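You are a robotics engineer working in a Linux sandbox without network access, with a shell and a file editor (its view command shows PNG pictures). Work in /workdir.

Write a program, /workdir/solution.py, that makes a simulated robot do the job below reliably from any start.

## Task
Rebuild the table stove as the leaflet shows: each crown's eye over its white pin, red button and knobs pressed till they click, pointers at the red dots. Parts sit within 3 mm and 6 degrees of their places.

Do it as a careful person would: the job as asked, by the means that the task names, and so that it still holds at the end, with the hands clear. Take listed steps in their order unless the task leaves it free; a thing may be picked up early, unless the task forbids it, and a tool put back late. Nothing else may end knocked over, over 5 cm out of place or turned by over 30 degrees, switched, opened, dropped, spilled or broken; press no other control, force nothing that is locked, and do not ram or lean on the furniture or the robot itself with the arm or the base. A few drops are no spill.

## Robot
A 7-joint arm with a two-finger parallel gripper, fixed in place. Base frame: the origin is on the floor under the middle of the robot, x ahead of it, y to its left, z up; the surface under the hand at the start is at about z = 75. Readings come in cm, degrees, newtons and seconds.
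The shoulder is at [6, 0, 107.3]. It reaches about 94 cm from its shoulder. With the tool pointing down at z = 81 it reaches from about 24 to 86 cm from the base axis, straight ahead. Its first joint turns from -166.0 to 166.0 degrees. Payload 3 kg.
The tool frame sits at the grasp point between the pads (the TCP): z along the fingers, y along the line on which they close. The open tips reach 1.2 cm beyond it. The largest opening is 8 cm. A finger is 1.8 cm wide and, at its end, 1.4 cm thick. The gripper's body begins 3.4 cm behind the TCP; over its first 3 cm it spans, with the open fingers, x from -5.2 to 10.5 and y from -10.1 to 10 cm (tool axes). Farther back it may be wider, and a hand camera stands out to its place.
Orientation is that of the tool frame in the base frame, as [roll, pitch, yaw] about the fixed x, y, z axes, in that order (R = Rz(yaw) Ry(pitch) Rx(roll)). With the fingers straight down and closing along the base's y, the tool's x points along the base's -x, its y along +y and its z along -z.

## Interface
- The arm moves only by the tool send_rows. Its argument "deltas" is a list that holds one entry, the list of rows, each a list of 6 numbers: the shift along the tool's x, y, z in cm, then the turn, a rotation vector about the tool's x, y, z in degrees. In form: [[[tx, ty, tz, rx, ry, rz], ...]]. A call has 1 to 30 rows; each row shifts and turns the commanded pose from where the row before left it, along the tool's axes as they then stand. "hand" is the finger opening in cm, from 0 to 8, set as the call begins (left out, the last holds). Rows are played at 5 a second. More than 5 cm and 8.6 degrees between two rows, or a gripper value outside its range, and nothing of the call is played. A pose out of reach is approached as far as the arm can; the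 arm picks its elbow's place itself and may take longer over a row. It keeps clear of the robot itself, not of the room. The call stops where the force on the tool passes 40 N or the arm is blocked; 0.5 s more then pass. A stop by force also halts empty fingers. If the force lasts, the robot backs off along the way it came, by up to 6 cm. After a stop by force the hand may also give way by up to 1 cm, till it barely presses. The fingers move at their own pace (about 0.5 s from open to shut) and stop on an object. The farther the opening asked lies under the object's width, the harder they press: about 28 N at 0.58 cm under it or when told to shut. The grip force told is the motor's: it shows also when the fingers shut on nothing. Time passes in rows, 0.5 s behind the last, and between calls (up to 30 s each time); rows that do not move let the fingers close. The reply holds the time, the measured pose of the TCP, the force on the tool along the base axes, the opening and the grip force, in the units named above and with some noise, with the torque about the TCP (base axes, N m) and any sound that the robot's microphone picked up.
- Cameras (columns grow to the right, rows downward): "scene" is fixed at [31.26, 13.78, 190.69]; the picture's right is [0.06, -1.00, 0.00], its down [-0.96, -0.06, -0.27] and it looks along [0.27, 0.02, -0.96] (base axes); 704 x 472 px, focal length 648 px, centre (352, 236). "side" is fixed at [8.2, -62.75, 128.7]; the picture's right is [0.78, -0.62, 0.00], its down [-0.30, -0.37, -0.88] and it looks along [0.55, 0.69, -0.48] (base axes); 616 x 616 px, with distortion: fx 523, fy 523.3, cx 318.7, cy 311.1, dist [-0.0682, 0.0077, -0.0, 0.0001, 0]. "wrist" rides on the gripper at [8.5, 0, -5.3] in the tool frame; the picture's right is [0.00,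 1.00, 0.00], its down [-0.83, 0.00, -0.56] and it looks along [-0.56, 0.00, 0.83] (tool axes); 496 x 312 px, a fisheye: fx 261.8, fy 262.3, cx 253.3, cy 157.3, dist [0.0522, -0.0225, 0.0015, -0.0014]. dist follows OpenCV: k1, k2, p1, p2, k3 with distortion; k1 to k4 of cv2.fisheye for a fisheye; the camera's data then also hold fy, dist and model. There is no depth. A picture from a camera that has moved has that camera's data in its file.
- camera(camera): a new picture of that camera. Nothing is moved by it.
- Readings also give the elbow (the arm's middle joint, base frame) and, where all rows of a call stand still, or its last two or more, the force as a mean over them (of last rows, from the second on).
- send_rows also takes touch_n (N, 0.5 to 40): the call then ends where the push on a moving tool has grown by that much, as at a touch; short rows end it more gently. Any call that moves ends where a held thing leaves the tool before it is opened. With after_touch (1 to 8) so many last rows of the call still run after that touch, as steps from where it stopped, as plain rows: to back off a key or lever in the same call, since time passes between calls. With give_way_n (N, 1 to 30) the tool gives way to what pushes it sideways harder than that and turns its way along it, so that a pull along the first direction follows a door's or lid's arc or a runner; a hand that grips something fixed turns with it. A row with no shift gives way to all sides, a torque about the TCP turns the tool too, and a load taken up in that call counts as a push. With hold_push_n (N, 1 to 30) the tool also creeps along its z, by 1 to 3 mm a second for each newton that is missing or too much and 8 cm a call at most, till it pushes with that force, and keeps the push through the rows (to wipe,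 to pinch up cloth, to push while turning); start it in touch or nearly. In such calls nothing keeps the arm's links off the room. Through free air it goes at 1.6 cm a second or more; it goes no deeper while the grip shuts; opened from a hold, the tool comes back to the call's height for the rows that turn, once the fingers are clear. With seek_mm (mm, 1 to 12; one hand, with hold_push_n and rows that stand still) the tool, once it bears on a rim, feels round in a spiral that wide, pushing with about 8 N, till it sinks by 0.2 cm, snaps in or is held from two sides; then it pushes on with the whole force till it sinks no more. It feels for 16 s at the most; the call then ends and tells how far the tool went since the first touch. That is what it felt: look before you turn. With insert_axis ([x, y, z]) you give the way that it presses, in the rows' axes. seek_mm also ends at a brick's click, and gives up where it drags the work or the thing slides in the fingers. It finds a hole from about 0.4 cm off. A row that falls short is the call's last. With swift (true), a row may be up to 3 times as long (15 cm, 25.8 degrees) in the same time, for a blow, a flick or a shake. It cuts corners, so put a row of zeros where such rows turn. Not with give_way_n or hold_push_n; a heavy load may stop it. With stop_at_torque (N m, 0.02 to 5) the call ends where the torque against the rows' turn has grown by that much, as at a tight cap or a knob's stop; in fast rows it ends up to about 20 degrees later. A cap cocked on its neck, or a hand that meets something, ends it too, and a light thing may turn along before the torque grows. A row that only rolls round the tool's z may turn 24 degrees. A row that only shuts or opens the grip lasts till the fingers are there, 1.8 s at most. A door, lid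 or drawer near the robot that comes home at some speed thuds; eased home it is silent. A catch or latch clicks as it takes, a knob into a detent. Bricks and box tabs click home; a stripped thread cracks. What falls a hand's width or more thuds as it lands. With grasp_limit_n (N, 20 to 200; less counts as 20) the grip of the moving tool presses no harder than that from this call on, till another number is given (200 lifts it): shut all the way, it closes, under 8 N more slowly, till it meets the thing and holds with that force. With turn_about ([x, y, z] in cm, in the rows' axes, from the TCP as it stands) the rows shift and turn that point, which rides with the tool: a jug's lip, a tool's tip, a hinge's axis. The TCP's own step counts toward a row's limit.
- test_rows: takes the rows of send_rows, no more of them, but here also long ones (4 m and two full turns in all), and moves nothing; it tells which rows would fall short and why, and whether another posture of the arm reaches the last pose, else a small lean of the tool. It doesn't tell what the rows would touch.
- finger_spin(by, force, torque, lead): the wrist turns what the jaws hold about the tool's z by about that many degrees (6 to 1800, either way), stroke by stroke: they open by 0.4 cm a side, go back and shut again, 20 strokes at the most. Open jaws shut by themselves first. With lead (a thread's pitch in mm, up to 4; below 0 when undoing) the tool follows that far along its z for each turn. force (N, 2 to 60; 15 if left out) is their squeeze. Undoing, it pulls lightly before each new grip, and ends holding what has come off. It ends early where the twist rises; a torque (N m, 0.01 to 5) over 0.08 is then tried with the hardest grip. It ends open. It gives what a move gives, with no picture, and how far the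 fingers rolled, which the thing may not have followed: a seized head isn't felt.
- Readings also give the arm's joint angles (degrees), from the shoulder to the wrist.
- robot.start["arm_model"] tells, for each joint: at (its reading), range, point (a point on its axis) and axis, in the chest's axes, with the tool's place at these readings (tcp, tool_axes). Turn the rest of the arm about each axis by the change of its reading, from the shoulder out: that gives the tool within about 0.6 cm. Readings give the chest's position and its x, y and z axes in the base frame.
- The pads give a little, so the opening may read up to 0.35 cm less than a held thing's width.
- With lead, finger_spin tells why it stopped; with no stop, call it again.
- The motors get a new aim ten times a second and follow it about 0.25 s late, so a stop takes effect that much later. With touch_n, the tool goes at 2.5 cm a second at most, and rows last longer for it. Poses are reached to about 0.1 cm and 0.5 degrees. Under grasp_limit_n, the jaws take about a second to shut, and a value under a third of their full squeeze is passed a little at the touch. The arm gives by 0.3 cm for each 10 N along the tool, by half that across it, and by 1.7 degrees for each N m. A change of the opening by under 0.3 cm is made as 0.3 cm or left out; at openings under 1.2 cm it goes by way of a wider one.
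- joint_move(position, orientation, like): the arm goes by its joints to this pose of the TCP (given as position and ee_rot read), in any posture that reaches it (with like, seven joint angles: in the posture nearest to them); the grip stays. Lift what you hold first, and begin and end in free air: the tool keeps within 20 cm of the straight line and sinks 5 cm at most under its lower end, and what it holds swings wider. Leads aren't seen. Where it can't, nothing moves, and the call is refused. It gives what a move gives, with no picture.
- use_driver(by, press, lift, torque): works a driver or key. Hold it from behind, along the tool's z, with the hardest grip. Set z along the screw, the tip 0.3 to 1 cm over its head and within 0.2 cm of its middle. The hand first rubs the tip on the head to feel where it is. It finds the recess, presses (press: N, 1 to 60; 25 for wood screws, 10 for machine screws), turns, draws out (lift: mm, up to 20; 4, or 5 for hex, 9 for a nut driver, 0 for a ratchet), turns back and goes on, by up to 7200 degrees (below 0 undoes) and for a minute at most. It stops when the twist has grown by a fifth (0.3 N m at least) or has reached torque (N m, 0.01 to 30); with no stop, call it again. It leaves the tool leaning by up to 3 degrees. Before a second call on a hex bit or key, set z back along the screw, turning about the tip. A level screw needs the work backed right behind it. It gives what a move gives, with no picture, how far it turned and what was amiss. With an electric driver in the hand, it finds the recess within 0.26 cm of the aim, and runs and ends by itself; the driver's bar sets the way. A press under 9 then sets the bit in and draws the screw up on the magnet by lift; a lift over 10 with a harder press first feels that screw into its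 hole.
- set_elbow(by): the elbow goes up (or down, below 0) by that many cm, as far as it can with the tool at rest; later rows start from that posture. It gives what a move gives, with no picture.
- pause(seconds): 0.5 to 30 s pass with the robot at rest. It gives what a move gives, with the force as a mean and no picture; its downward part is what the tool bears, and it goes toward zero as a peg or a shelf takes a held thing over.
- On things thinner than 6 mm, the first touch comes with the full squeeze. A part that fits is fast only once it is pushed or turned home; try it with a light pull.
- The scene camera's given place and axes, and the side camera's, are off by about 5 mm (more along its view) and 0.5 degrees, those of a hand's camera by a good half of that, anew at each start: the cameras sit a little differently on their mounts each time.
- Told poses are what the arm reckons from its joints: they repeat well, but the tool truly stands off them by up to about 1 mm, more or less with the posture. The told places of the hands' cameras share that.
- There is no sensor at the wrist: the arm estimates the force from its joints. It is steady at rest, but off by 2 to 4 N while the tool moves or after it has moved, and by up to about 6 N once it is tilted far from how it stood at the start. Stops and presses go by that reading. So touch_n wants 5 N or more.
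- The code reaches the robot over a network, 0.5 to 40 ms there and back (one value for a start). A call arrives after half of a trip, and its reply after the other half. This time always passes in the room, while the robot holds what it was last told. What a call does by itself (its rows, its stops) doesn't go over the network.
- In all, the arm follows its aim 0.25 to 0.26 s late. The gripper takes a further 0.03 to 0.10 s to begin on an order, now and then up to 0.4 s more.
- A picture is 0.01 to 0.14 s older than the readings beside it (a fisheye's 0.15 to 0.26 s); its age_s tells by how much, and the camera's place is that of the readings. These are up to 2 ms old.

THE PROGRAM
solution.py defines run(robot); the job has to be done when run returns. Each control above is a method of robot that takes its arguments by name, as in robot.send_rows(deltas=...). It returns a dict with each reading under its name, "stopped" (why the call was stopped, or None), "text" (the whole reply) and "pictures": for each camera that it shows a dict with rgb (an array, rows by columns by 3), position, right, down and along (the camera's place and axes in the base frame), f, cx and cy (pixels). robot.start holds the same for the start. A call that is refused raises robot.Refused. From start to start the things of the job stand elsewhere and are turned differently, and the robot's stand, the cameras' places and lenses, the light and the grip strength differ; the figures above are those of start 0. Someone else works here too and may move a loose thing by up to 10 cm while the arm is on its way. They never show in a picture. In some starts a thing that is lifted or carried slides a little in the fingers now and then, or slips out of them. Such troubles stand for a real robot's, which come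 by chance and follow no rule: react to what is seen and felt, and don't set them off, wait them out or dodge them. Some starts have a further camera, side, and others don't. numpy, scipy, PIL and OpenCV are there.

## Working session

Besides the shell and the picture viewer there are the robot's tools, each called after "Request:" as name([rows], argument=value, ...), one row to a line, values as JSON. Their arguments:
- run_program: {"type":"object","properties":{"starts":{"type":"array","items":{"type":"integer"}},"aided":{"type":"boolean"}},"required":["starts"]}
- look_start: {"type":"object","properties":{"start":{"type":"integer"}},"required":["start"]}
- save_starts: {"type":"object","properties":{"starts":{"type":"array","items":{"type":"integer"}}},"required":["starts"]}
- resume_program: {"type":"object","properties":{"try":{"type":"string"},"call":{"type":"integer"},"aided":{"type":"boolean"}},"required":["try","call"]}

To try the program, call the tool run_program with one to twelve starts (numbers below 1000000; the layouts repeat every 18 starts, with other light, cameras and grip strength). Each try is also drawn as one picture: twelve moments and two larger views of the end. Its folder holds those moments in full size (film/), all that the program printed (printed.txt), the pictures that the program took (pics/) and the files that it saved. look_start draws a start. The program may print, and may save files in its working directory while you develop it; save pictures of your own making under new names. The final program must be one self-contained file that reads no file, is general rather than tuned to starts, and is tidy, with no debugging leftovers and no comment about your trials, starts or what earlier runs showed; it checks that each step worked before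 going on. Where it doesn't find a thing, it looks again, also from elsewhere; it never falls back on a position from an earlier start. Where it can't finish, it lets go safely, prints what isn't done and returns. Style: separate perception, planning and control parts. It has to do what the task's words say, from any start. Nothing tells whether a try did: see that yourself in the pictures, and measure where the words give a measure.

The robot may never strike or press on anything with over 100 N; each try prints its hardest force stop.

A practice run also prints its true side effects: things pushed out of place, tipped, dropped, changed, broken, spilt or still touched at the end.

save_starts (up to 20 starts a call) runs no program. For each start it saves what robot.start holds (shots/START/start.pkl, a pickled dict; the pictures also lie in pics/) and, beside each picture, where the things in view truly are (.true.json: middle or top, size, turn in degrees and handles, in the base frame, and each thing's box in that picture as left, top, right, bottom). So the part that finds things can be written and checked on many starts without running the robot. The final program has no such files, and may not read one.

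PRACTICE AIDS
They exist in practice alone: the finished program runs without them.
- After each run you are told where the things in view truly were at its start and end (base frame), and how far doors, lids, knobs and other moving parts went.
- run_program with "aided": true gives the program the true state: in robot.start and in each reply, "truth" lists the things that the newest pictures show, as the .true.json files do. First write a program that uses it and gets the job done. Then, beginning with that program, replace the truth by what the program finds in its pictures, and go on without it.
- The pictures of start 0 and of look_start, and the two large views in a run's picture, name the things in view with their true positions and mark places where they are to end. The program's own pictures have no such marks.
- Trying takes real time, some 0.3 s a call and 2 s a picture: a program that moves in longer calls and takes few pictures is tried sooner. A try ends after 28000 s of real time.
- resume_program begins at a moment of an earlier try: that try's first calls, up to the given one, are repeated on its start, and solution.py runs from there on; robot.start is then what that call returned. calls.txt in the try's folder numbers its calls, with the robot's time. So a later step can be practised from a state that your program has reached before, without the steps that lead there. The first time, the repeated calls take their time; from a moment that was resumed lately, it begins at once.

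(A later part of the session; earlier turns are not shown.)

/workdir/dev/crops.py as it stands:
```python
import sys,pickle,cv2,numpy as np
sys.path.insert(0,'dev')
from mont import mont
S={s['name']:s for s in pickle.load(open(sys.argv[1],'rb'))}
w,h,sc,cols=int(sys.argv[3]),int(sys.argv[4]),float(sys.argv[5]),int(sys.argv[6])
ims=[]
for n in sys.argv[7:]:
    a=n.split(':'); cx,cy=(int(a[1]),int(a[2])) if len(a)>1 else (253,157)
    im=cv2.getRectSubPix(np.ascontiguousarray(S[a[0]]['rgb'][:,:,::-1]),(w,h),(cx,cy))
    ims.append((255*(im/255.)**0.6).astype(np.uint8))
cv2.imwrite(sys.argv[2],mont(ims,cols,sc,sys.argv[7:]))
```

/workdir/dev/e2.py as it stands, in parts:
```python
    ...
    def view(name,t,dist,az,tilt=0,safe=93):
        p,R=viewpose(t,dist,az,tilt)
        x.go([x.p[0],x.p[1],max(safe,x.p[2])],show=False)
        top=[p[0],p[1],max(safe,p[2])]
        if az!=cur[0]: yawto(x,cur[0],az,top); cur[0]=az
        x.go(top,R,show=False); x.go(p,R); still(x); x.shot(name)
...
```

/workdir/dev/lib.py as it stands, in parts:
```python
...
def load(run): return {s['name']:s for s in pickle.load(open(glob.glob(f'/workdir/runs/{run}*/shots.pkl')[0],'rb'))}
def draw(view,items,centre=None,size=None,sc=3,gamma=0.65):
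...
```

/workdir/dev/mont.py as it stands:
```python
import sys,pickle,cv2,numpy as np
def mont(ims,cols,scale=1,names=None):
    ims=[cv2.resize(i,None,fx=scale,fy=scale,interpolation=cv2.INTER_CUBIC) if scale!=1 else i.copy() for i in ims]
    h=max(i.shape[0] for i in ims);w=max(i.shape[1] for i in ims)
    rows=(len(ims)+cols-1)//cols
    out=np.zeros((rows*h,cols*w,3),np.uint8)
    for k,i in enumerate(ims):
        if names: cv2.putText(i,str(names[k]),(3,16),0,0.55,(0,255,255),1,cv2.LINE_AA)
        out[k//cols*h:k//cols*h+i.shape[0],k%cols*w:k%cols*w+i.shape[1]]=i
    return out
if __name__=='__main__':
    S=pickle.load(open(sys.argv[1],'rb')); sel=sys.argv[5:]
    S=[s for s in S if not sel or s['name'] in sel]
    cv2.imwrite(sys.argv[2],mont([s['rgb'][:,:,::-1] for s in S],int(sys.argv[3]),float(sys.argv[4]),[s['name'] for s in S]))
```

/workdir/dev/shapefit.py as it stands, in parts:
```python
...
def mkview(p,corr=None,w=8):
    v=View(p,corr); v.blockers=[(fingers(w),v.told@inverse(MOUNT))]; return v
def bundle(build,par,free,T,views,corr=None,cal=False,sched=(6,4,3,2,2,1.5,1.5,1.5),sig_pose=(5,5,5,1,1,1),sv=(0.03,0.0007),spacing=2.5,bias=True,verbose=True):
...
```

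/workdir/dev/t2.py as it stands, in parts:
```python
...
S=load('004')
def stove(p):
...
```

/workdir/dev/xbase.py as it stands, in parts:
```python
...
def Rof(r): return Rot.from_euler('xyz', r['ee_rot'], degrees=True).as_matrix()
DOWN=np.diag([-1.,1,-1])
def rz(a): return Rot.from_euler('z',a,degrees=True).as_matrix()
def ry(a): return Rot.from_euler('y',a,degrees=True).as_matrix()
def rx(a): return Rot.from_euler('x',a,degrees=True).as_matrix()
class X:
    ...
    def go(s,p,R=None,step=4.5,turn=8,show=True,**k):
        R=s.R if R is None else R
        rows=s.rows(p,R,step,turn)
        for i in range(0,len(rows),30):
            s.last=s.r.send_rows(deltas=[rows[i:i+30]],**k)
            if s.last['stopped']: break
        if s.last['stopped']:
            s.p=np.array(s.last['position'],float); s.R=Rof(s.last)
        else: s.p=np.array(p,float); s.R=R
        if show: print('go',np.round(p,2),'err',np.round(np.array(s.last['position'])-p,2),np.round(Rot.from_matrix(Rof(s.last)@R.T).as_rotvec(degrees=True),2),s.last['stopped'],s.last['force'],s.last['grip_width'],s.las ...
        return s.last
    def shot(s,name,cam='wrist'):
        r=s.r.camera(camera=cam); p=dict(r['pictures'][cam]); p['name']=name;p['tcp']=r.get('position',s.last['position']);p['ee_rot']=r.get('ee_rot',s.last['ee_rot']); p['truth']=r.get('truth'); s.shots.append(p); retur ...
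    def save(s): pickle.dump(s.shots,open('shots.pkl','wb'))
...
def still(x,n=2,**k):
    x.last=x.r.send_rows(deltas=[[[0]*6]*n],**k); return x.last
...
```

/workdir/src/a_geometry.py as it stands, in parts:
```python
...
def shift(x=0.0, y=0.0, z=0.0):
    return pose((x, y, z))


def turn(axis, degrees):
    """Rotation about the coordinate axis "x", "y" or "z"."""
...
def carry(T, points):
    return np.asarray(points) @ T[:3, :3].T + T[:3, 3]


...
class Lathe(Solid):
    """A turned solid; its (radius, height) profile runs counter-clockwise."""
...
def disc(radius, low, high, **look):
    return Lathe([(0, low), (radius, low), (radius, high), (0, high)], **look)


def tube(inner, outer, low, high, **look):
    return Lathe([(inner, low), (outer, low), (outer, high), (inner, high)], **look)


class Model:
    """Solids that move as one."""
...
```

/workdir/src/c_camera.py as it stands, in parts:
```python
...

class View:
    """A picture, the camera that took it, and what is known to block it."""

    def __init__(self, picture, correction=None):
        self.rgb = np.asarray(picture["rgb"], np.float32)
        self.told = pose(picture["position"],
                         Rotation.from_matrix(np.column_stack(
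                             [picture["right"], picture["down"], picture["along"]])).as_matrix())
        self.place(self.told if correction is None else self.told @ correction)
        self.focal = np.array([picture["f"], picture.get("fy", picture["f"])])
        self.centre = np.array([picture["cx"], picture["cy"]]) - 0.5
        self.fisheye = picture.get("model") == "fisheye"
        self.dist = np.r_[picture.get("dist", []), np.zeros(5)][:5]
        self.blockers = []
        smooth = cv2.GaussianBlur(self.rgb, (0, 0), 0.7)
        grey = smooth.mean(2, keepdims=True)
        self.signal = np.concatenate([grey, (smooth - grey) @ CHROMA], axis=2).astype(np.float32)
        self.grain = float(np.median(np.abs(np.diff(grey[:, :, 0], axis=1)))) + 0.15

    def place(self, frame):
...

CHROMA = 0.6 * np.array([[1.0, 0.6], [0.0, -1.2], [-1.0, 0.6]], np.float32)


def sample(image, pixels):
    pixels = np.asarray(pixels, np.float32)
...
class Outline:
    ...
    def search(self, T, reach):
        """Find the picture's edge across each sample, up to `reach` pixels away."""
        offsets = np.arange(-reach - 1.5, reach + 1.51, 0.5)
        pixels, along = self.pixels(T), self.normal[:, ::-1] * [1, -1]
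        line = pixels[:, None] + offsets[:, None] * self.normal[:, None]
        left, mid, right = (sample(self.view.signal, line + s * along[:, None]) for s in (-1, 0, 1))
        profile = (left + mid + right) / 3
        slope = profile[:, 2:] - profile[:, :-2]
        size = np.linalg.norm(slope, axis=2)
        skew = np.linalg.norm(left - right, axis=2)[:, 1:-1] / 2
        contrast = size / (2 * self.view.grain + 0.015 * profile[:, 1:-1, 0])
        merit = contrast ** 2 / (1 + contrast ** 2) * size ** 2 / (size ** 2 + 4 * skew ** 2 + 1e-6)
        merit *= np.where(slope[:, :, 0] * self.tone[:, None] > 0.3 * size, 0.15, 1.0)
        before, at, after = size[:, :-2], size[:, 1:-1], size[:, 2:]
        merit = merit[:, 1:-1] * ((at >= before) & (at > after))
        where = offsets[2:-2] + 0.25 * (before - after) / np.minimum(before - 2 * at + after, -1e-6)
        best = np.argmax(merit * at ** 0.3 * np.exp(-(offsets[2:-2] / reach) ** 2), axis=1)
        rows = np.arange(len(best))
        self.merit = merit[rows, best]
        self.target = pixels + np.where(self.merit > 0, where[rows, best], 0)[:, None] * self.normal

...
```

View /workdir/v/a.png

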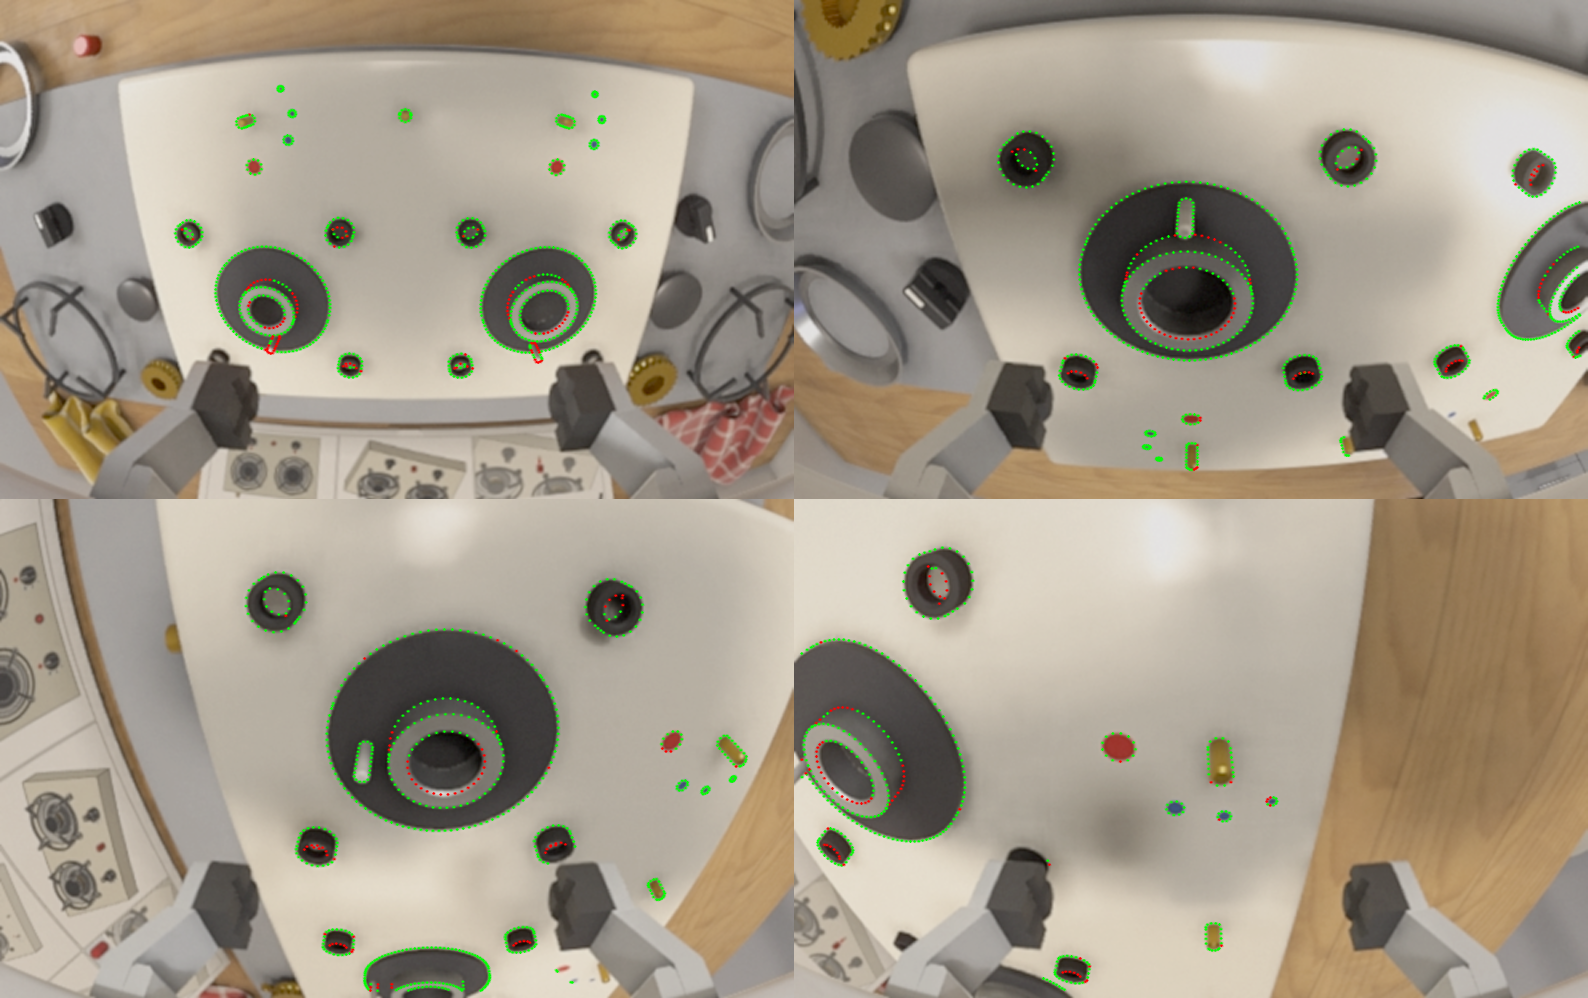

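```bash
cd /workdir; export OMP_NUM_THREADS=1 OPENBLAS_NUM_THREADS=1; cat > dev/t3.py <<'EOF'
exec(open('/workdir/dev/t2.py').read().split('T=shift(61.9')[0])
par,T,corr=pickle.load(open('dev/stove.pkl','rb'))
par.update(bx=8.8,dr=3.9,dh=.4,ch=1.4,so=.8,sh=.7,sr=7,kx=8.8,ky=-8.4,my=-8.4,kr=.3,mr=.3,rr=.45,ry=2.75,si=.45)
names=['S0','S120','LB180','LB0','SB90','K90','M0','S-50']
for gam in (1,1.6,2.2,3):
    V=[]
    for n in names:
        p=dict(S[n]); p['rgb']=255*(p['rgb']/255.)**gam; V.append(mkview(p))
    print('gamma',gam); bundle(stove,par,[],T,V,corr,cal=True,sched=(2,1.5,1.5,1.5))
EOF
time python3 dev/t3.py
```

```text
gamma 1
pose [61.749 20.972 81.724] yaw -89.95 lean 0.03 bias -0.39
corr [ 0.098  0.036 -0.224] [ 0.18 -0.25 -0.1 ] [0.024 0.065 0.108]

0.88/0.22 0.95/0.20 0.90/0.26 0.82/0.22 0.92/0.22 0.88/0.24 0.91/0.19 0.90/0.24
view dev rms [0.015 0.011 0.007] [0.013 0.012 0.013]
gamma 1.6
pose [61.749 20.972 81.719] yaw -89.95 lean 0.03 bias -0.17
corr [ 0.098  0.036 -0.224] [ 0.18 -0.25 -0.1 ] [0.024 0.065 0.108]

0.87/0.21 0.95/0.19 0.88/0.24 0.81/0.25 0.91/0.24 0.88/0.27 0.91/0.20 0.90/0.22
view dev rms [0.015 0.011 0.008] [0.013 0.012 0.013]
gamma 2.2
pose [61.749 20.973 81.714] yaw -89.95 lean 0.03 bias 0.0
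corr [ 0.098  0.036 -0.222] [ 0.19 -0.25 -0.1 ] [0.024 0.065 0.108]

0.87/0.24 0.94/0.24 0.85/0.26 0.78/0.26 0.89/0.28 0.86/0.28 0.90/0.21 0.88/0.23
view dev rms [0.014 0.011 0.009] [0.013 0.012 0.013]
gamma 3
pose [61.749 20.973 81.703] yaw -89.95 lean 0.03 bias 0.17
corr [ 0.1    0.032 -0.213] [ 0.19 -0.25 -0.1 ] [0.024 0.065 0.108]

0.85/0.29 0.93/0.32 0.81/0.30 0.74/0.30 0.85/0.30 0.85/0.30 0.90/0.22 0.85/0.28
view dev rms [0.013 0.012 0.01 ] [0.015 0.012 0.013]
real	0m2.989s
user	0m2.865s
sys	0m0.091s
```

```bash
cd /workdir; export OMP_NUM_THREADS=1 OPENBLAS_NUM_THREADS=1; python3 - <<'EOF'
s=open('src/c_camera.py').read()
s=s.replace('''        smooth = cv2.GaussianBlur(self.rgb, (0, 0), 0.7)
        grey = smooth.mean(2, keepdims=True)
        self.signal = np.concatenate([grey, (smooth - grey) @ CHROMA], axis=2).astype(np.float32)
        self.grain = float(np.median(np.abs(np.diff(grey[:, :, 0], axis=1)))) + 0.15
''','''        self.signal = cv2.GaussianBlur((self.rgb / 255) ** GAMMA, (0, 0), 0.7) @ GREY_AND_HUES
        grey = cv2.GaussianBlur(self.rgb.mean(2), (0, 0), 0.7)
        self.grain = float(np.median(np.abs(np.diff(grey, axis=1)))) + 0.15
''')
s=s.replace('''CHROMA = 0.6 * np.array([[1.0, 0.6], [0.0, -1.2], [-1.0, 0.6]], np.float32)


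''','')
s=s.replace('''class View:''','''GAMMA = 2.2
GREY_AND_HUES = np.array([[1 / 3, 0.6, 0.35], [1 / 3, 0.0, -0.7], [1 / 3, -0.6, 0.35]], np.float32)


class View:''')
s=s.replace('''        contrast = size / (2 * self.view.grain + 0.015 * profile[:, 1:-1, 0])
''','''        level = np.maximum(profile[:, 1:-1, 0], 0.002)
        grey = 255 * level ** (1 / GAMMA)
        contrast = size * grey / (GAMMA * level) / (2 * self.view.grain + 0.015 * grey)
''')
s=s.replace("merit * at ** 0.3 *","merit * contrast[:, 1:-1] ** 0.3 *")
open('src/c_camera.py','w').write(s)
EOF
cat > dev/t4.py <<'EOF'
exec(open('/workdir/dev/shapefit.py').read())
S=load('004'); _,_,corr=pickle.load(open('dev/stove.pkl','rb'))
G=lambda p:type('P',(),p)
def ring(p):
    g=G(p); return Model([Lathe([(g.ri,0),(g.rb+.1,0),(g.rl+.1,g.h-g.t),(g.ro,g.h-g.t),(g.ro,g.h),(g.rl,g.h),(g.rb,g.tb),(g.ri,g.tb)],creases=(4,5,6,7))])
def support(p):
    g=G(p); o=[tube(g.ri,g.ro,g.z0,g.z1,tone=-1)]
    for a in (45,135,225,315):
        F=turn('z',a); o+=[disc(g.pr,0,g.h-.25,frame=F@shift(g.r),tone=-1),Box((g.ai,-g.aw,g.az),(g.ao,g.aw,g.h),F,tone=-1)]
    return Model(o)
def crown(p):
    g=G(p); return Model([Lathe([(0,0),(g.sr,0),(g.sr,g.z0),(g.r,g.z0),(g.r,g.z1),(g.rt,g.z1),(g.rt,g.h),(g.ri,g.h),(g.ri,g.zb),(0,g.zb)],creases=(6,7)),tube(g.ei,g.eo,g.e0,g.e1,frame=shift(0,g.ey))])
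def lid(p):
    g=G(p); return Model([Lathe([(0,0),(.7,0),(.7,g.z0),(g.r,g.z0),(g.r,g.z1),(g.r*.7,g.z2),(0,g.h)],tone=-1)])
def knob(p):
    g=G(p); return Model([disc(g.r,0,g.z0,tone=-1),disc(g.hr,g.z0,g.z1,tone=-1,trust=0),Box((-g.w,-g.l,g.z1),(g.w,g.l,g.h),tone=-1),Box((-g.pw,g.p0,g.h),(g.pw,g.p1,g.h+.02),tone=1)])
def button(p):
    g=G(p); return Model([Lathe([(0,0),(g.r,0),(g.r,g.z1),(g.rt,g.h),(0,g.h)],creases=(3,))])
jobs=[('ri',ring,dict(ri=4.05,rb=4.8,rl=5.6,ro=5.8,h=1.5,t=.15,tb=.15),(49.3,-15.8,76.2,0),['t']),
('su',support,dict(ri=6.75,ro=7.25,z0=1.6,z1=2.1,pr=.25,r=7,h=4.7,ai=3,aw=.25,az=4.2,ao=7.25),(73.5,-14.2,76.2,-80),[]),
('cr',crown,dict(sr=1.0,z0=.6,r=2.05,z1=1.1,rt=2.0,h=2.1,ri=.8,zb=1,ei=.35,eo=.7,e0=.6,e1=.9,ey=2.6),(77.4-.5,-2.4-.2,76.2,-65),['sr','zb']),
('LC',crown,dict(sr=1.4,z0=.6,r=2.75,z1=1.1,rt=2.7,h=2.1,ri=1.2,zb=1,ei=.35,eo=.7,e0=.6,e1=.9,ey=3.3),(77.4-.5,44.4+.2,76.2,-115),['sr','zb']),
('li',lid,dict(z0=.6,r=2.1,z1=1.1,z2=1.35,h=1.5),(68.2,-2.6,76.2,0),['h']),
('kn',knob,dict(r=1.8,z0=.3,hr=.7,z1=1.5,w=.6,l=1.7,h=2.5,pw=.2,p0=.3,p1=1.6),(60.9,-10.5,76.2,104),['hr']),
('bu',button,dict(r=.9,z1=1.6,rt=.75,h=1.8),(46.4,-4.1,75,0),[])]
ims=[];res={}
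for pre,b,par,t,fix in jobs:
    V=[mkview(S[n],corr) for n in S if n.startswith(pre)]; T=shift(t[0]-.05,t[1],t[2]-.08)@turn('z',t[3]); print('---',pre)
    sp=(1,1,.01,.001,.001,.1)
    par,T,_,_=bundle(b,par,[],T,V,corr,sched=(6,4,3),sig_pose=sp,bias=False,verbose=False)
    par,T,_,_=bundle(b,par,[k for k in par if k not in fix],T,V,corr,sched=(5,4,3,3,2,2,2,1.5,1.5),sig_pose=sp,bias=False,spacing=1.5)
    sz={'ri':220,'su':220}.get(pre,110)
    ims+=[draw(v,[(b(par),T)],carry(T,(0,0,1.3)),sz,440/sz) for v in V[:3]]
cv2.imwrite('v/a.png',mont(ims[:12],3)); cv2.imwrite('v/b.png',mont(ims[12:],3))
EOF
time python3 dev/t4.py
```

```text
--- ri
pose [ 49.263 -15.841  76.216] yaw 0.84 lean 0.18 bias 0.0
ri=4.096(5) rb=4.966(6) rl=5.750(6) ro=5.761(6) h=1.308(8) tb=0.002(9)
0.86/0.25 0.78/0.26 0.70/0.28 0.83/0.26
view dev rms [0.004 0.003 0.01 ] [0.029 0.024 0.017]
--- su
pose [ 73.458 -14.225  76.179] yaw -80.03 lean 0.02 bias 0.0
ri=6.767(6) ro=7.268(7) z0=1.720(11) z1=2.354(11) pr=0.335(2) r=7.041(7) h=4.622(13) ai=3.033(24) aw=0.222(4) az=3.971(14) ao=7.373(8)
0.73/0.25 0.77/0.26 0.81/0.27 0.70/0.24
view dev rms [0.009 0.004 0.009] [0.031 0.014 0.017]
--- cr
pose [76.851 -2.66  76.15 ] yaw -63.61 lean 0.03 bias 0.0
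z0=0.927(31) r=2.086(6) z1=1.393(89) rt=2.077(5) h=2.160(26) ri=0.859(3) ei=0.310(10) eo=0.724(10) e0=0.902(35) e1=0.926(41) ey=2.579(10)
0.69/0.42 0.66/0.44 0.63/0.36 0.53/0.41
view dev rms [0.013 0.011 0.032] [0.006 0.007 0.004]
--- LC
pose [76.872 44.593 76.122] yaw -116.64 lean 0.06 bias 0.0
z0=0.978(99) r=2.772(18) z1=0.944(41) rt=2.746(8) h=2.174(32) ri=1.249(5) ei=0.232(24) eo=0.645(23) e0=1.003(47) e1=1.008(47) ey=3.333(17)
0.65/0.37 0.64/0.39 0.46/0.49
view dev rms [0.004 0.011 0.023] [0.005 0.005 0.003]
--- li
pose [68.156 -2.67  76.154] yaw -0.01 lean 0.05 bias 0.0
z0=0.775(44) r=2.079(9) z1=1.412(42) z2=1.350(100)
0.64/0.31 0.98/0.26
view dev rms [0.001 0.023 0.044] [0.012 0.002 0.002]
--- kn
pose [ 60.863 -10.518  76.133] yaw 103.79 lean 0.09 bias 0.0
r=1.809(4) z0=0.837(15) z1=1.555(15) w=0.548(3) l=1.682(4) h=2.557(9) pw=0.179(3) p0=0.307(9) p1=1.560(9)
0.74/0.33 0.87/0.29 0.79/0.39 0.85/0.23
view dev rms [0.004 0.01  0.017] [0.005 0.005 0.01 ]
--- bu
pose [46.361 -4.121 74.924] yaw -0.06 lean 0.03 bias 0.0
r=0.895(3) z1=1.621(24) rt=0.888(4) h=1.625(12)
0.95/0.27 0.91/0.39 0.86/0.29
view dev rms [0.005 0.008 0.005] [0.005 0.002 0.003]
real	0m5.097s
user	0m5.036s
sys	0m0.060s
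```

View /workdir/v/a.png

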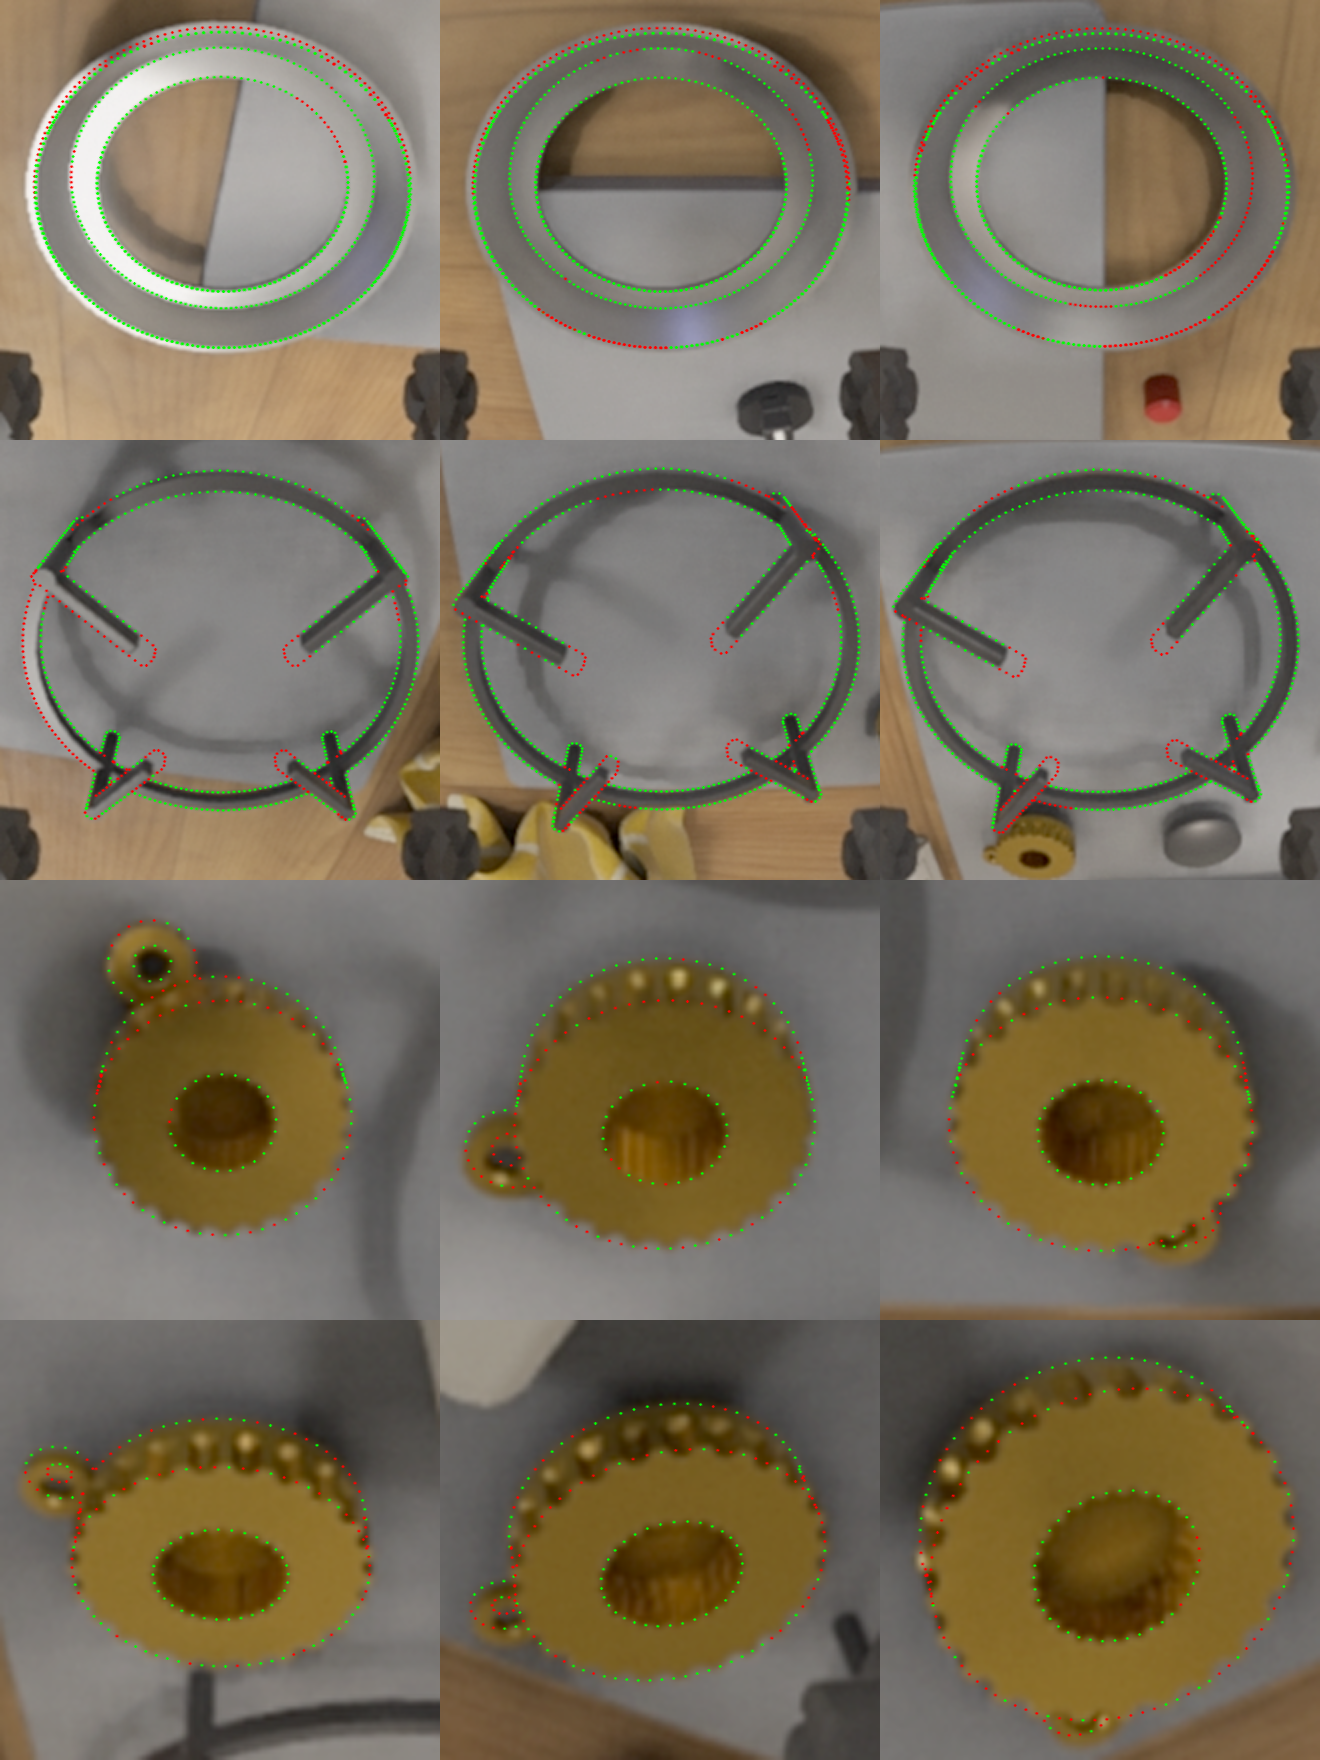

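View /workdir/v/b.png

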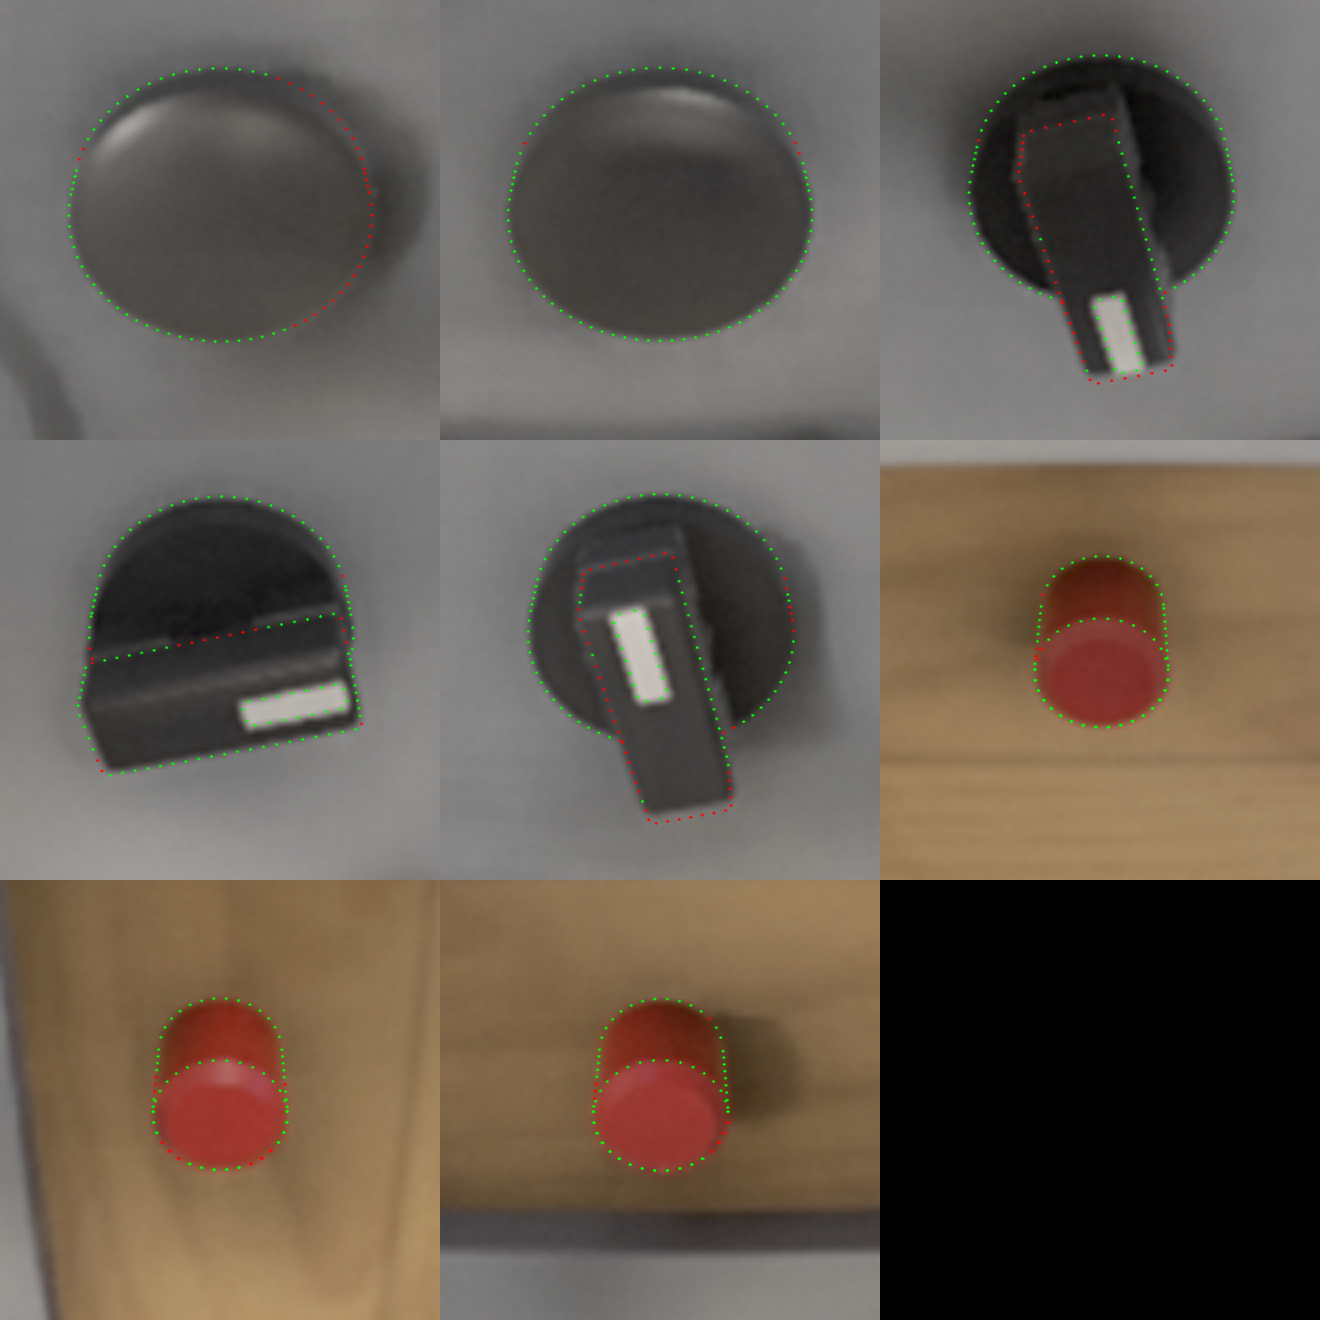

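```bash
cd /workdir; python3 - <<'EOF'
s=open('dev/xbase.py').read()
s=s.replace("        R=s.R if R is None else R\n        rows=s.rows","        R=s.R if R is None else R\n        s.p=np.array(s.last['position'],float); s.R=Rof(s.last)\n        rows=s.rows")
s=s.replace("s.last['joint angles'],list(s.last['pictures']))","s.last['finger_force'],{k:v for k,v in s.last.items() if k not in STD})")
s+='''
STD=('stopped','text','clock','position','ee_rot','force','ft_torque','grip_width','finger_force','joint angles','elbow',"joints allow a turn about the tool's z of",'chest position','chest axes','truth','pictures','mean force')
def near(r,name,p):
    c=[t for t in r['truth'] if name in t['name']]
    if not c: return None
    t=min(c,key=lambda t:np.linalg.norm(np.array(t['centre'])-p)); return t['centre'],t['yaw'],t['tilt'],t['foot_top_z']
'''
open('dev/xbase.py','w').write(s)
EOF
cat > dev/e3.py <<'EOF'
def run(robot):
    x=X(robot); c=np.array([49.26,-15.84,76.15])
    x.go([46,-10,95],DOWN,show=False)
    for k,(tip,tilt,lim,rr) in enumerate(((0.3,0,200,5.5),(0.7,0,200,5.65),(0.3,0,20,5.5),(0.45,15,200,5.4),(1.0,0,200,5.75))):
        print('=== tip',tip,'tilt',tilt,lim)
        R=rx(tilt)@DOWN   # grip on the -y side, hand leaning outward
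        tipp=c+[0,-rr,tip]; p=tipp-R[:,2]*1.2
        x.go(p+[0,0,5],R,hand=2.6,show=False); x.go(p,R,step=1,touch_n=6)
        r=still(x,6,hand=0,grasp_limit_n=lim); print('closed',r['grip_width'],r['finger_force'],r['force'],r['ft_torque'])
        r=x.shot(f'c{k}'); print(near(r,'ring',p))
        x.go(p+[0,0,9],R,step=1.5); still(x,5); r=x.shot(f'l{k}'); print(near(r,'ring',p)); x.shot(f's{k}','side')
        x.go(p+[0,0,0.1],R,step=.7,touch_n=8); still(x,4,hand=2.6); x.go(p+[0,0,6],R,show=False); r=x.shot(f'd{k}'); t=near(r,'ring',p); print(t)
        c[:2]=t[0][:2]
    x.save()
EOF
cat dev/xbase.py dev/e3.py > solution.py
```

```text
(no output)
```

Request:
run_program(starts=[13], aided=true)

```text
start 13: the program ran to its end; ended at 80 s after 61 calls; force stops 0; side effects: none; picture: runs/005_start13/film.png
truly, at the start (base frame, cm): cream table stove middle [62.7, 21.0, 80.0], turned -90.0 degrees; steel drip ring middle [56.5, 56.0, 76.9], turned -90.0 degrees; large brass crown middle [77.4, 44.4, 77.2], turned -115.0 degrees; large black burner lid middle [68.2, 44.6, 76.9], turned -90.0 degrees; round pan support middle [73.5, 56.2, 78.5], turned -100.0 degrees; steel drip ring middle [49.3, -15.8, 76.9], turned 135.0 degrees; small brass crown middle [77.4, -2.4, 77.2], turned -65.0 degrees; small black burner lid middle [68.2, -2.6, 76.9], turned -90.0 degrees; round pan support middle [73.5, -14.2, 78.5], turned -80.0 degrees; black stove knob middle [60.5, 44.6, 77.4], turned -60.0 degrees; black stove knob middle [60.9, -10.5, 77.4], turned 104.0 degrees; red spark button middle [46.4, -4.1, 75.9], turned 68.0 degrees; grey stove board middle [65.7, 21.0, 75.6], turned -90.0 degrees
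truly, at the end (base frame, cm): cream table stove middle [62.7, 21.0, 80.0], turned -90.0 degrees; steel drip ring middle [56.5, 56.0, 76.9], turned -90.0 degrees; large brass crown middle [77.4, 44.4, 77.2], turned -115.0 degrees; large black burner lid middle [68.2, 44.6, 76.9], turned -90.0 degrees; round pan support middle [73.5, 56.2, 78.5], turned -100.0 degrees; steel drip ring middle [49.7, -18.8, 76.7], turned 125.0 degrees; small brass crown middle [77.4, -2.4, 77.2], turned -65.0 degrees; small black burner lid middle [68.2, -2.6, 76.9], turned -90.0 degrees; round pan support middle [73.5, -14.2, 78.5], turned -80.0 degrees; black stove knob middle [60.5, 44.6, 77.4], turned -60.0 degrees; black stove knob middle [60.9, -10.5, 77.4], turned 104.0 degrees; red spark button middle [46.4, -4.1, 75.9], turned 68.0 degrees; yellow napkin middle [91.5, -19.6, 76.6], its own corners [[95.8, -30.1, 75.1], [102.7, -14.7, 75.1], [91.5, -12.1, 75.5], [99.1, -24.6, 75.5]], 29% lying open
, -17.2, 77.0], 129.0, 1, [76.2, 77.8])
go [ 49.6  -22.65  87.05] err [-0.05  0.19 -0.08] [-0.7  0.  -0.4] None [-0.7, -0.4, -0.9] 0.12 38.3 {}
([49.7, -17.9, 83.1], 132.0, 29, [78.4, 87.8])
go [ 49.6  -22.65  78.15] err [ 0.   -0.06  0.16] [ 0.8 -0.1 -0.2] stopped in row 13: the force on the tool changed by as much as was asked; the commanded pose now lies on the row's line, as far along as the tool got [-0.9, -0.6, 1.8] 0.4 37.9 {'stopped in row 13': "the force on the tool changed by as much as was asked; the commanded pose now lies on the row's line, as far along as the tool got"}
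([49.8, -17.2, 76.9], 128.0, 0, [76.2, 77.7])
=== tip 0.3 tilt 0 20
go [ 49.8  -22.7   77.65] err [0.05 0.   0.  ] [ 0.  -0.1  0.3] None [-1.2, -0.3, 0.2] 2.64 0.1 {}
closed 0.72 24.6 [-1.4, -0.1, 1.9] [0.3, -0.31, -0.07]
([49.7, -17.3, 77.0], 129.0, 1, [76.2, 77.9])
go [ 49.8  -22.7   86.65] err [ 0.   0.  -0.1] [-0.2  0.1  0.1] None [-0.3, 0.2, -1.9] 0.16 17.8 {}
([49.7, -18.1, 83.2], 132.0, 28, [78.6, 87.8])
go [ 49.8  -22.7   77.75] err [ 0.07 -0.05  0.18] [ 0.6 -0.  -0.4] None [-0.9, -0.8, 5.2] 0.64 21.3 {}
([49.8, -17.4, 76.9], 128.0, 0, [76.2, 77.7])
=== tip 0.45 tilt 15 200
go [ 49.8  -23.11  77.76] err [ 0.06  0.03 -0.06] [-0.1  0.1 -0.3] None [0.6, 0.1, 2.1] 2.64 0.1 {}
closed 0.28 37.7 [-0.8, 0.7, 4.7] [0.54, -0.14, 0.0]
([49.8, -17.5, 77.0], 128.0, 1, [76.2, 77.8])
go [ 49.8  -23.11  86.76] err [-0.03  0.08 -0.17] [-0.5 -0.   0. ] None [-1.2, -0.4, -1.1] 0.12 38.0 {}
([49.6, -17.7, 84.4], 130.0, 14, [81.6, 87.2])
go [ 49.8  -23.11  77.86] err [ 0.03 -0.14  0.25] [ 0.4 -0.2 -0.1] None [1.0, -0.8, 5.9] 0.24 38.2 {}
([49.7, -17.7, 76.9], 129.0, 0, [76.2, 77.7])
=== tip 1.0 tilt 0 200
go [ 49.7  -23.45  78.35] err [ 0.05  0.06 -0.08] [ 0.2 -0.2 -0.3] None [-0.4, -1.5, 1.6] 2.64 0.2 {}
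closed 0.36 38.1 [-0.7, -2.1, 2.5] [0.44, -0.16, -0.02]
([49.8, -17.9, 77.0], 128.0, 0, [76.2, 77.8])
go [ 49.7  -23.45  87.35] err [ 0.05  0.12 -0.01] [-0.9  0.1 -0.1] None [-0.4, 0.3, -3.3] 0.08 38.2 {}
([49.7, -18.8, 83.2], 132.0, 29, [78.5, 87.9])
go [ 49.7  -23.45  78.45] err [0.13 0.02 1.7 ] [ 0.7 -0.2 -0.1] stopped in row 12: the force on the tool changed by as much as was asked; the commanded pose now lies on the row's line, as far along as the tool got [-1.3, -0.4, 2.6] 0.24 37.8 {'stopped in row 12': "the force on the tool changed by as much as was asked; the commanded pose now lies on the row's line, as far along as the tool got"}
([49.7, -18.8, 76.7], 125.0, 11, [74.6, 78.8])
```

```bash
cd /workdir; head -16 runs/005_start13/printed.txt | cut -c1-170; python3 dev/mont.py runs/005_start13/shots.pkl v/a.png 2 1.5 c0 l0 c3 l3;  python3 dev/crops.py runs/005_start13/shots.pkl v/b.png 200 160 3.5 2 s0:400:430 s3:400:430
```

```text
=== tip 0.3 tilt 0 200
go [ 49.26 -21.34  77.65] err [ 0.09  0.06 -0.05] [-0.2 -0.3 -0.1] None [0.6, -0.8, 0.5] 2.56 0.1 {}
closed 0.8 38.1 [0.2, -1.4, 3.8] [0.74, -0.05, 0.05]
([49.6, -15.9, 77.0], 131.0, 1, [76.1, 77.9])
go [ 49.26 -21.34  86.65] err [ 0.06  0.09 -0.29] [-0.8  0.2 -0.4] None [-0.4, -0.7, -1.5] 0.16 37.6 {}
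([49.6, -16.7, 82.9], 134.0, 30, [78.2, 87.7])
go [ 49.26 -21.34  77.75] err [ 0.09 -0.04  4.28] [ 0.4 -0.6  0. ] stopped in row 9: the force on the tool changed by as much as was asked; the commanded pose now lies on
([49.6, -17.0, 76.9], 130.0, 0, [76.2, 77.7])
=== tip 0.7 tilt 0 200
go [ 49.6  -22.65  78.05] err [ 0.   -0.01  0.02] [0.2 0.  0.1] None [-1.0, 0.0, 0.9] 2.56 0.1 {}
closed 0.48 37.6 [-2.0, -0.7, 2.3] [0.28, -0.17, 0.02]
([49.7, -17.2, 77.0], 129.0, 1, [76.2, 77.8])
go [ 49.6  -22.65  87.05] err [-0.05  0.19 -0.08] [-0.7  0.  -0.4] None [-0.7, -0.4, -0.9] 0.12 38.3 {}
([49.7, -17.9, 83.1], 132.0, 29, [78.4, 87.8])
go [ 49.6  -22.65  78.15] err [ 0.   -0.06  0.16] [ 0.8 -0.1 -0.2] stopped in row 13: the force on the tool changed by as much as was asked; the commanded pose now lies o
([49.8, -17.2, 76.9], 128.0, 0, [76.2, 77.7])
```

View /workdir/v/a.png

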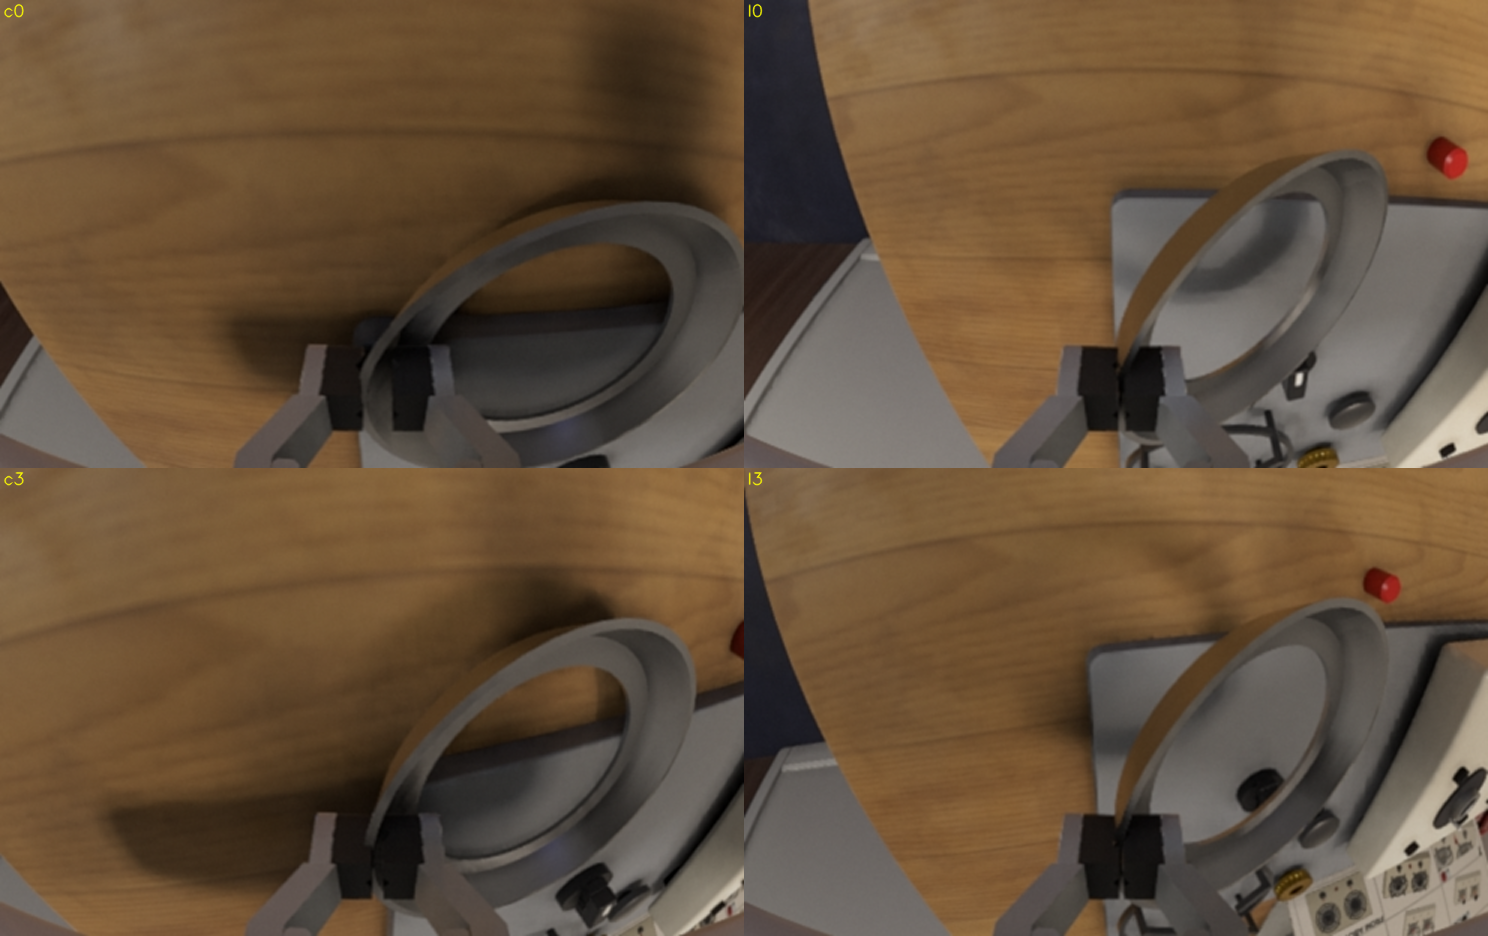

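```bash
cd /workdir; cat > dev/e4.py <<'EOF'
def run(robot):
    x=X(robot); sd=robot.start['pictures']['side']; Z=81.72
    a0=np.degrees(np.arctan2(sd['along'][1],sd['along'][0])); show=sd['position']+sd['along']*30
    def exact(p,R):
        x.go(p,R,show=False,step=2); x.go(p,R,show=False)
    def pick(name,p,az,w,key):
        R=rz(az)@DOWN; p=np.array(p,float); print('=====',name)
        x.go([p[0],p[1],93],R,hand=w,show=False); x.go(p+[0,0,3],R,show=False); exact(p,R)
        r=still(x,5,hand=0); print('closed',r['grip_width'],r['finger_force'],r['force'])
        x.go(p+[0,0,5],R,step=1.5,show=False); still(x); r=x.shot(name+'_up'); print(near(r,key,p),x.last['grip_width'],x.last['force'])
        x.go([p[0],p[1],97],show=False)
    def present(name,key):
        x.go([45,-20,112],show=False); x.go([40,-40,120],rz(a0-90+45)@DOWN,show=False)
        for k,(az,t) in enumerate(((a0,28),(a0,70))):
            x.go(show,rz(az)@ry(t)@DOWN,show=(k==1)); still(x); r=x.shot(f'{name}_s{k}','side')
        x.go([40,-40,120],rz(a0-45)@DOWN,show=False); x.go([45,-10,105],DOWN,show=False)
    def put(name,p,az,w,key,fmax=12,down=1.6):
        R=rz(az)@DOWN; p=np.array(p,float)
        x.go([p[0],p[1],95],R,show=False); x.go(p+[0,0,3],R,show=False); exact(p+[0,0,down],R); still(x); r=x.shot(name+'_hov'); print(near(r,key,p),np.round(np.array(x.last['position'])-p,2))
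        f0=np.array(x.last['force'])
        for k in range(int(down/.15)+12):
            r=x.last=robot.send_rows(deltas=[[[0,0,.15,0,0,0]]]); f=np.array(r['force'])-f0
            print('   ',np.round(np.array(r['position'])-p,2),f.round(1),{k:v for k,v in r.items() if k not in STD} or '')
            if f[2]>fmax or r['stopped']: break
        r=x.shot(name+'_in'); print(near(r,key,p))
        still(x,4,hand=w); x.go(p+[0,0,5],R,step=1.5,show=False); still(x); r=x.shot(name+'_out'); print('after',near(r,key,p)); x.go([p[0],p[1],95],show=False)
    B=np.array([65.053,12.174,Z])
    pick('crown',[76.85,-2.66,76.15+2.2],25,5.6,'small brass'); present('crown','small brass'); put('crown',B+[0,0,.5+2.2],0,5.6,'small brass')
    pick('lid',[68.156,-2.67,76.15+2.0],0,5.6,'small black'); present('lid','small black'); put('lid',B+[0,0,1.8+2.0],0,5.6,'small black')
    a=np.radians(-80); d=np.array([np.cos(a),np.sin(a),0])
    pick('support',np.array([73.46,-14.22,76.15+2.3])+7*d,10,2.6,'support'); put('support',B+[0,-7,2.3],0,2.6,'support')
    pick('knob',[60.86,-10.52,76.15+2.7],14,3,'knob'); present('knob','knob'); put('knob',[53.35,12.174,Z+2.7],180,3,'knob',28,2)
    x.go([50,5,95],rz(90)@DOWN,show=False)
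    pick('button',[46.36,-4.12,74.95+1.7],0,3.4,'button'); present('button','button'); put('button',[53.35,20.974,Z+1.7],0,3.4,'button',28)
    x.save()
EOF
cat dev/xbase.py dev/e4.py > solution.py
```

```text
(no output)
```

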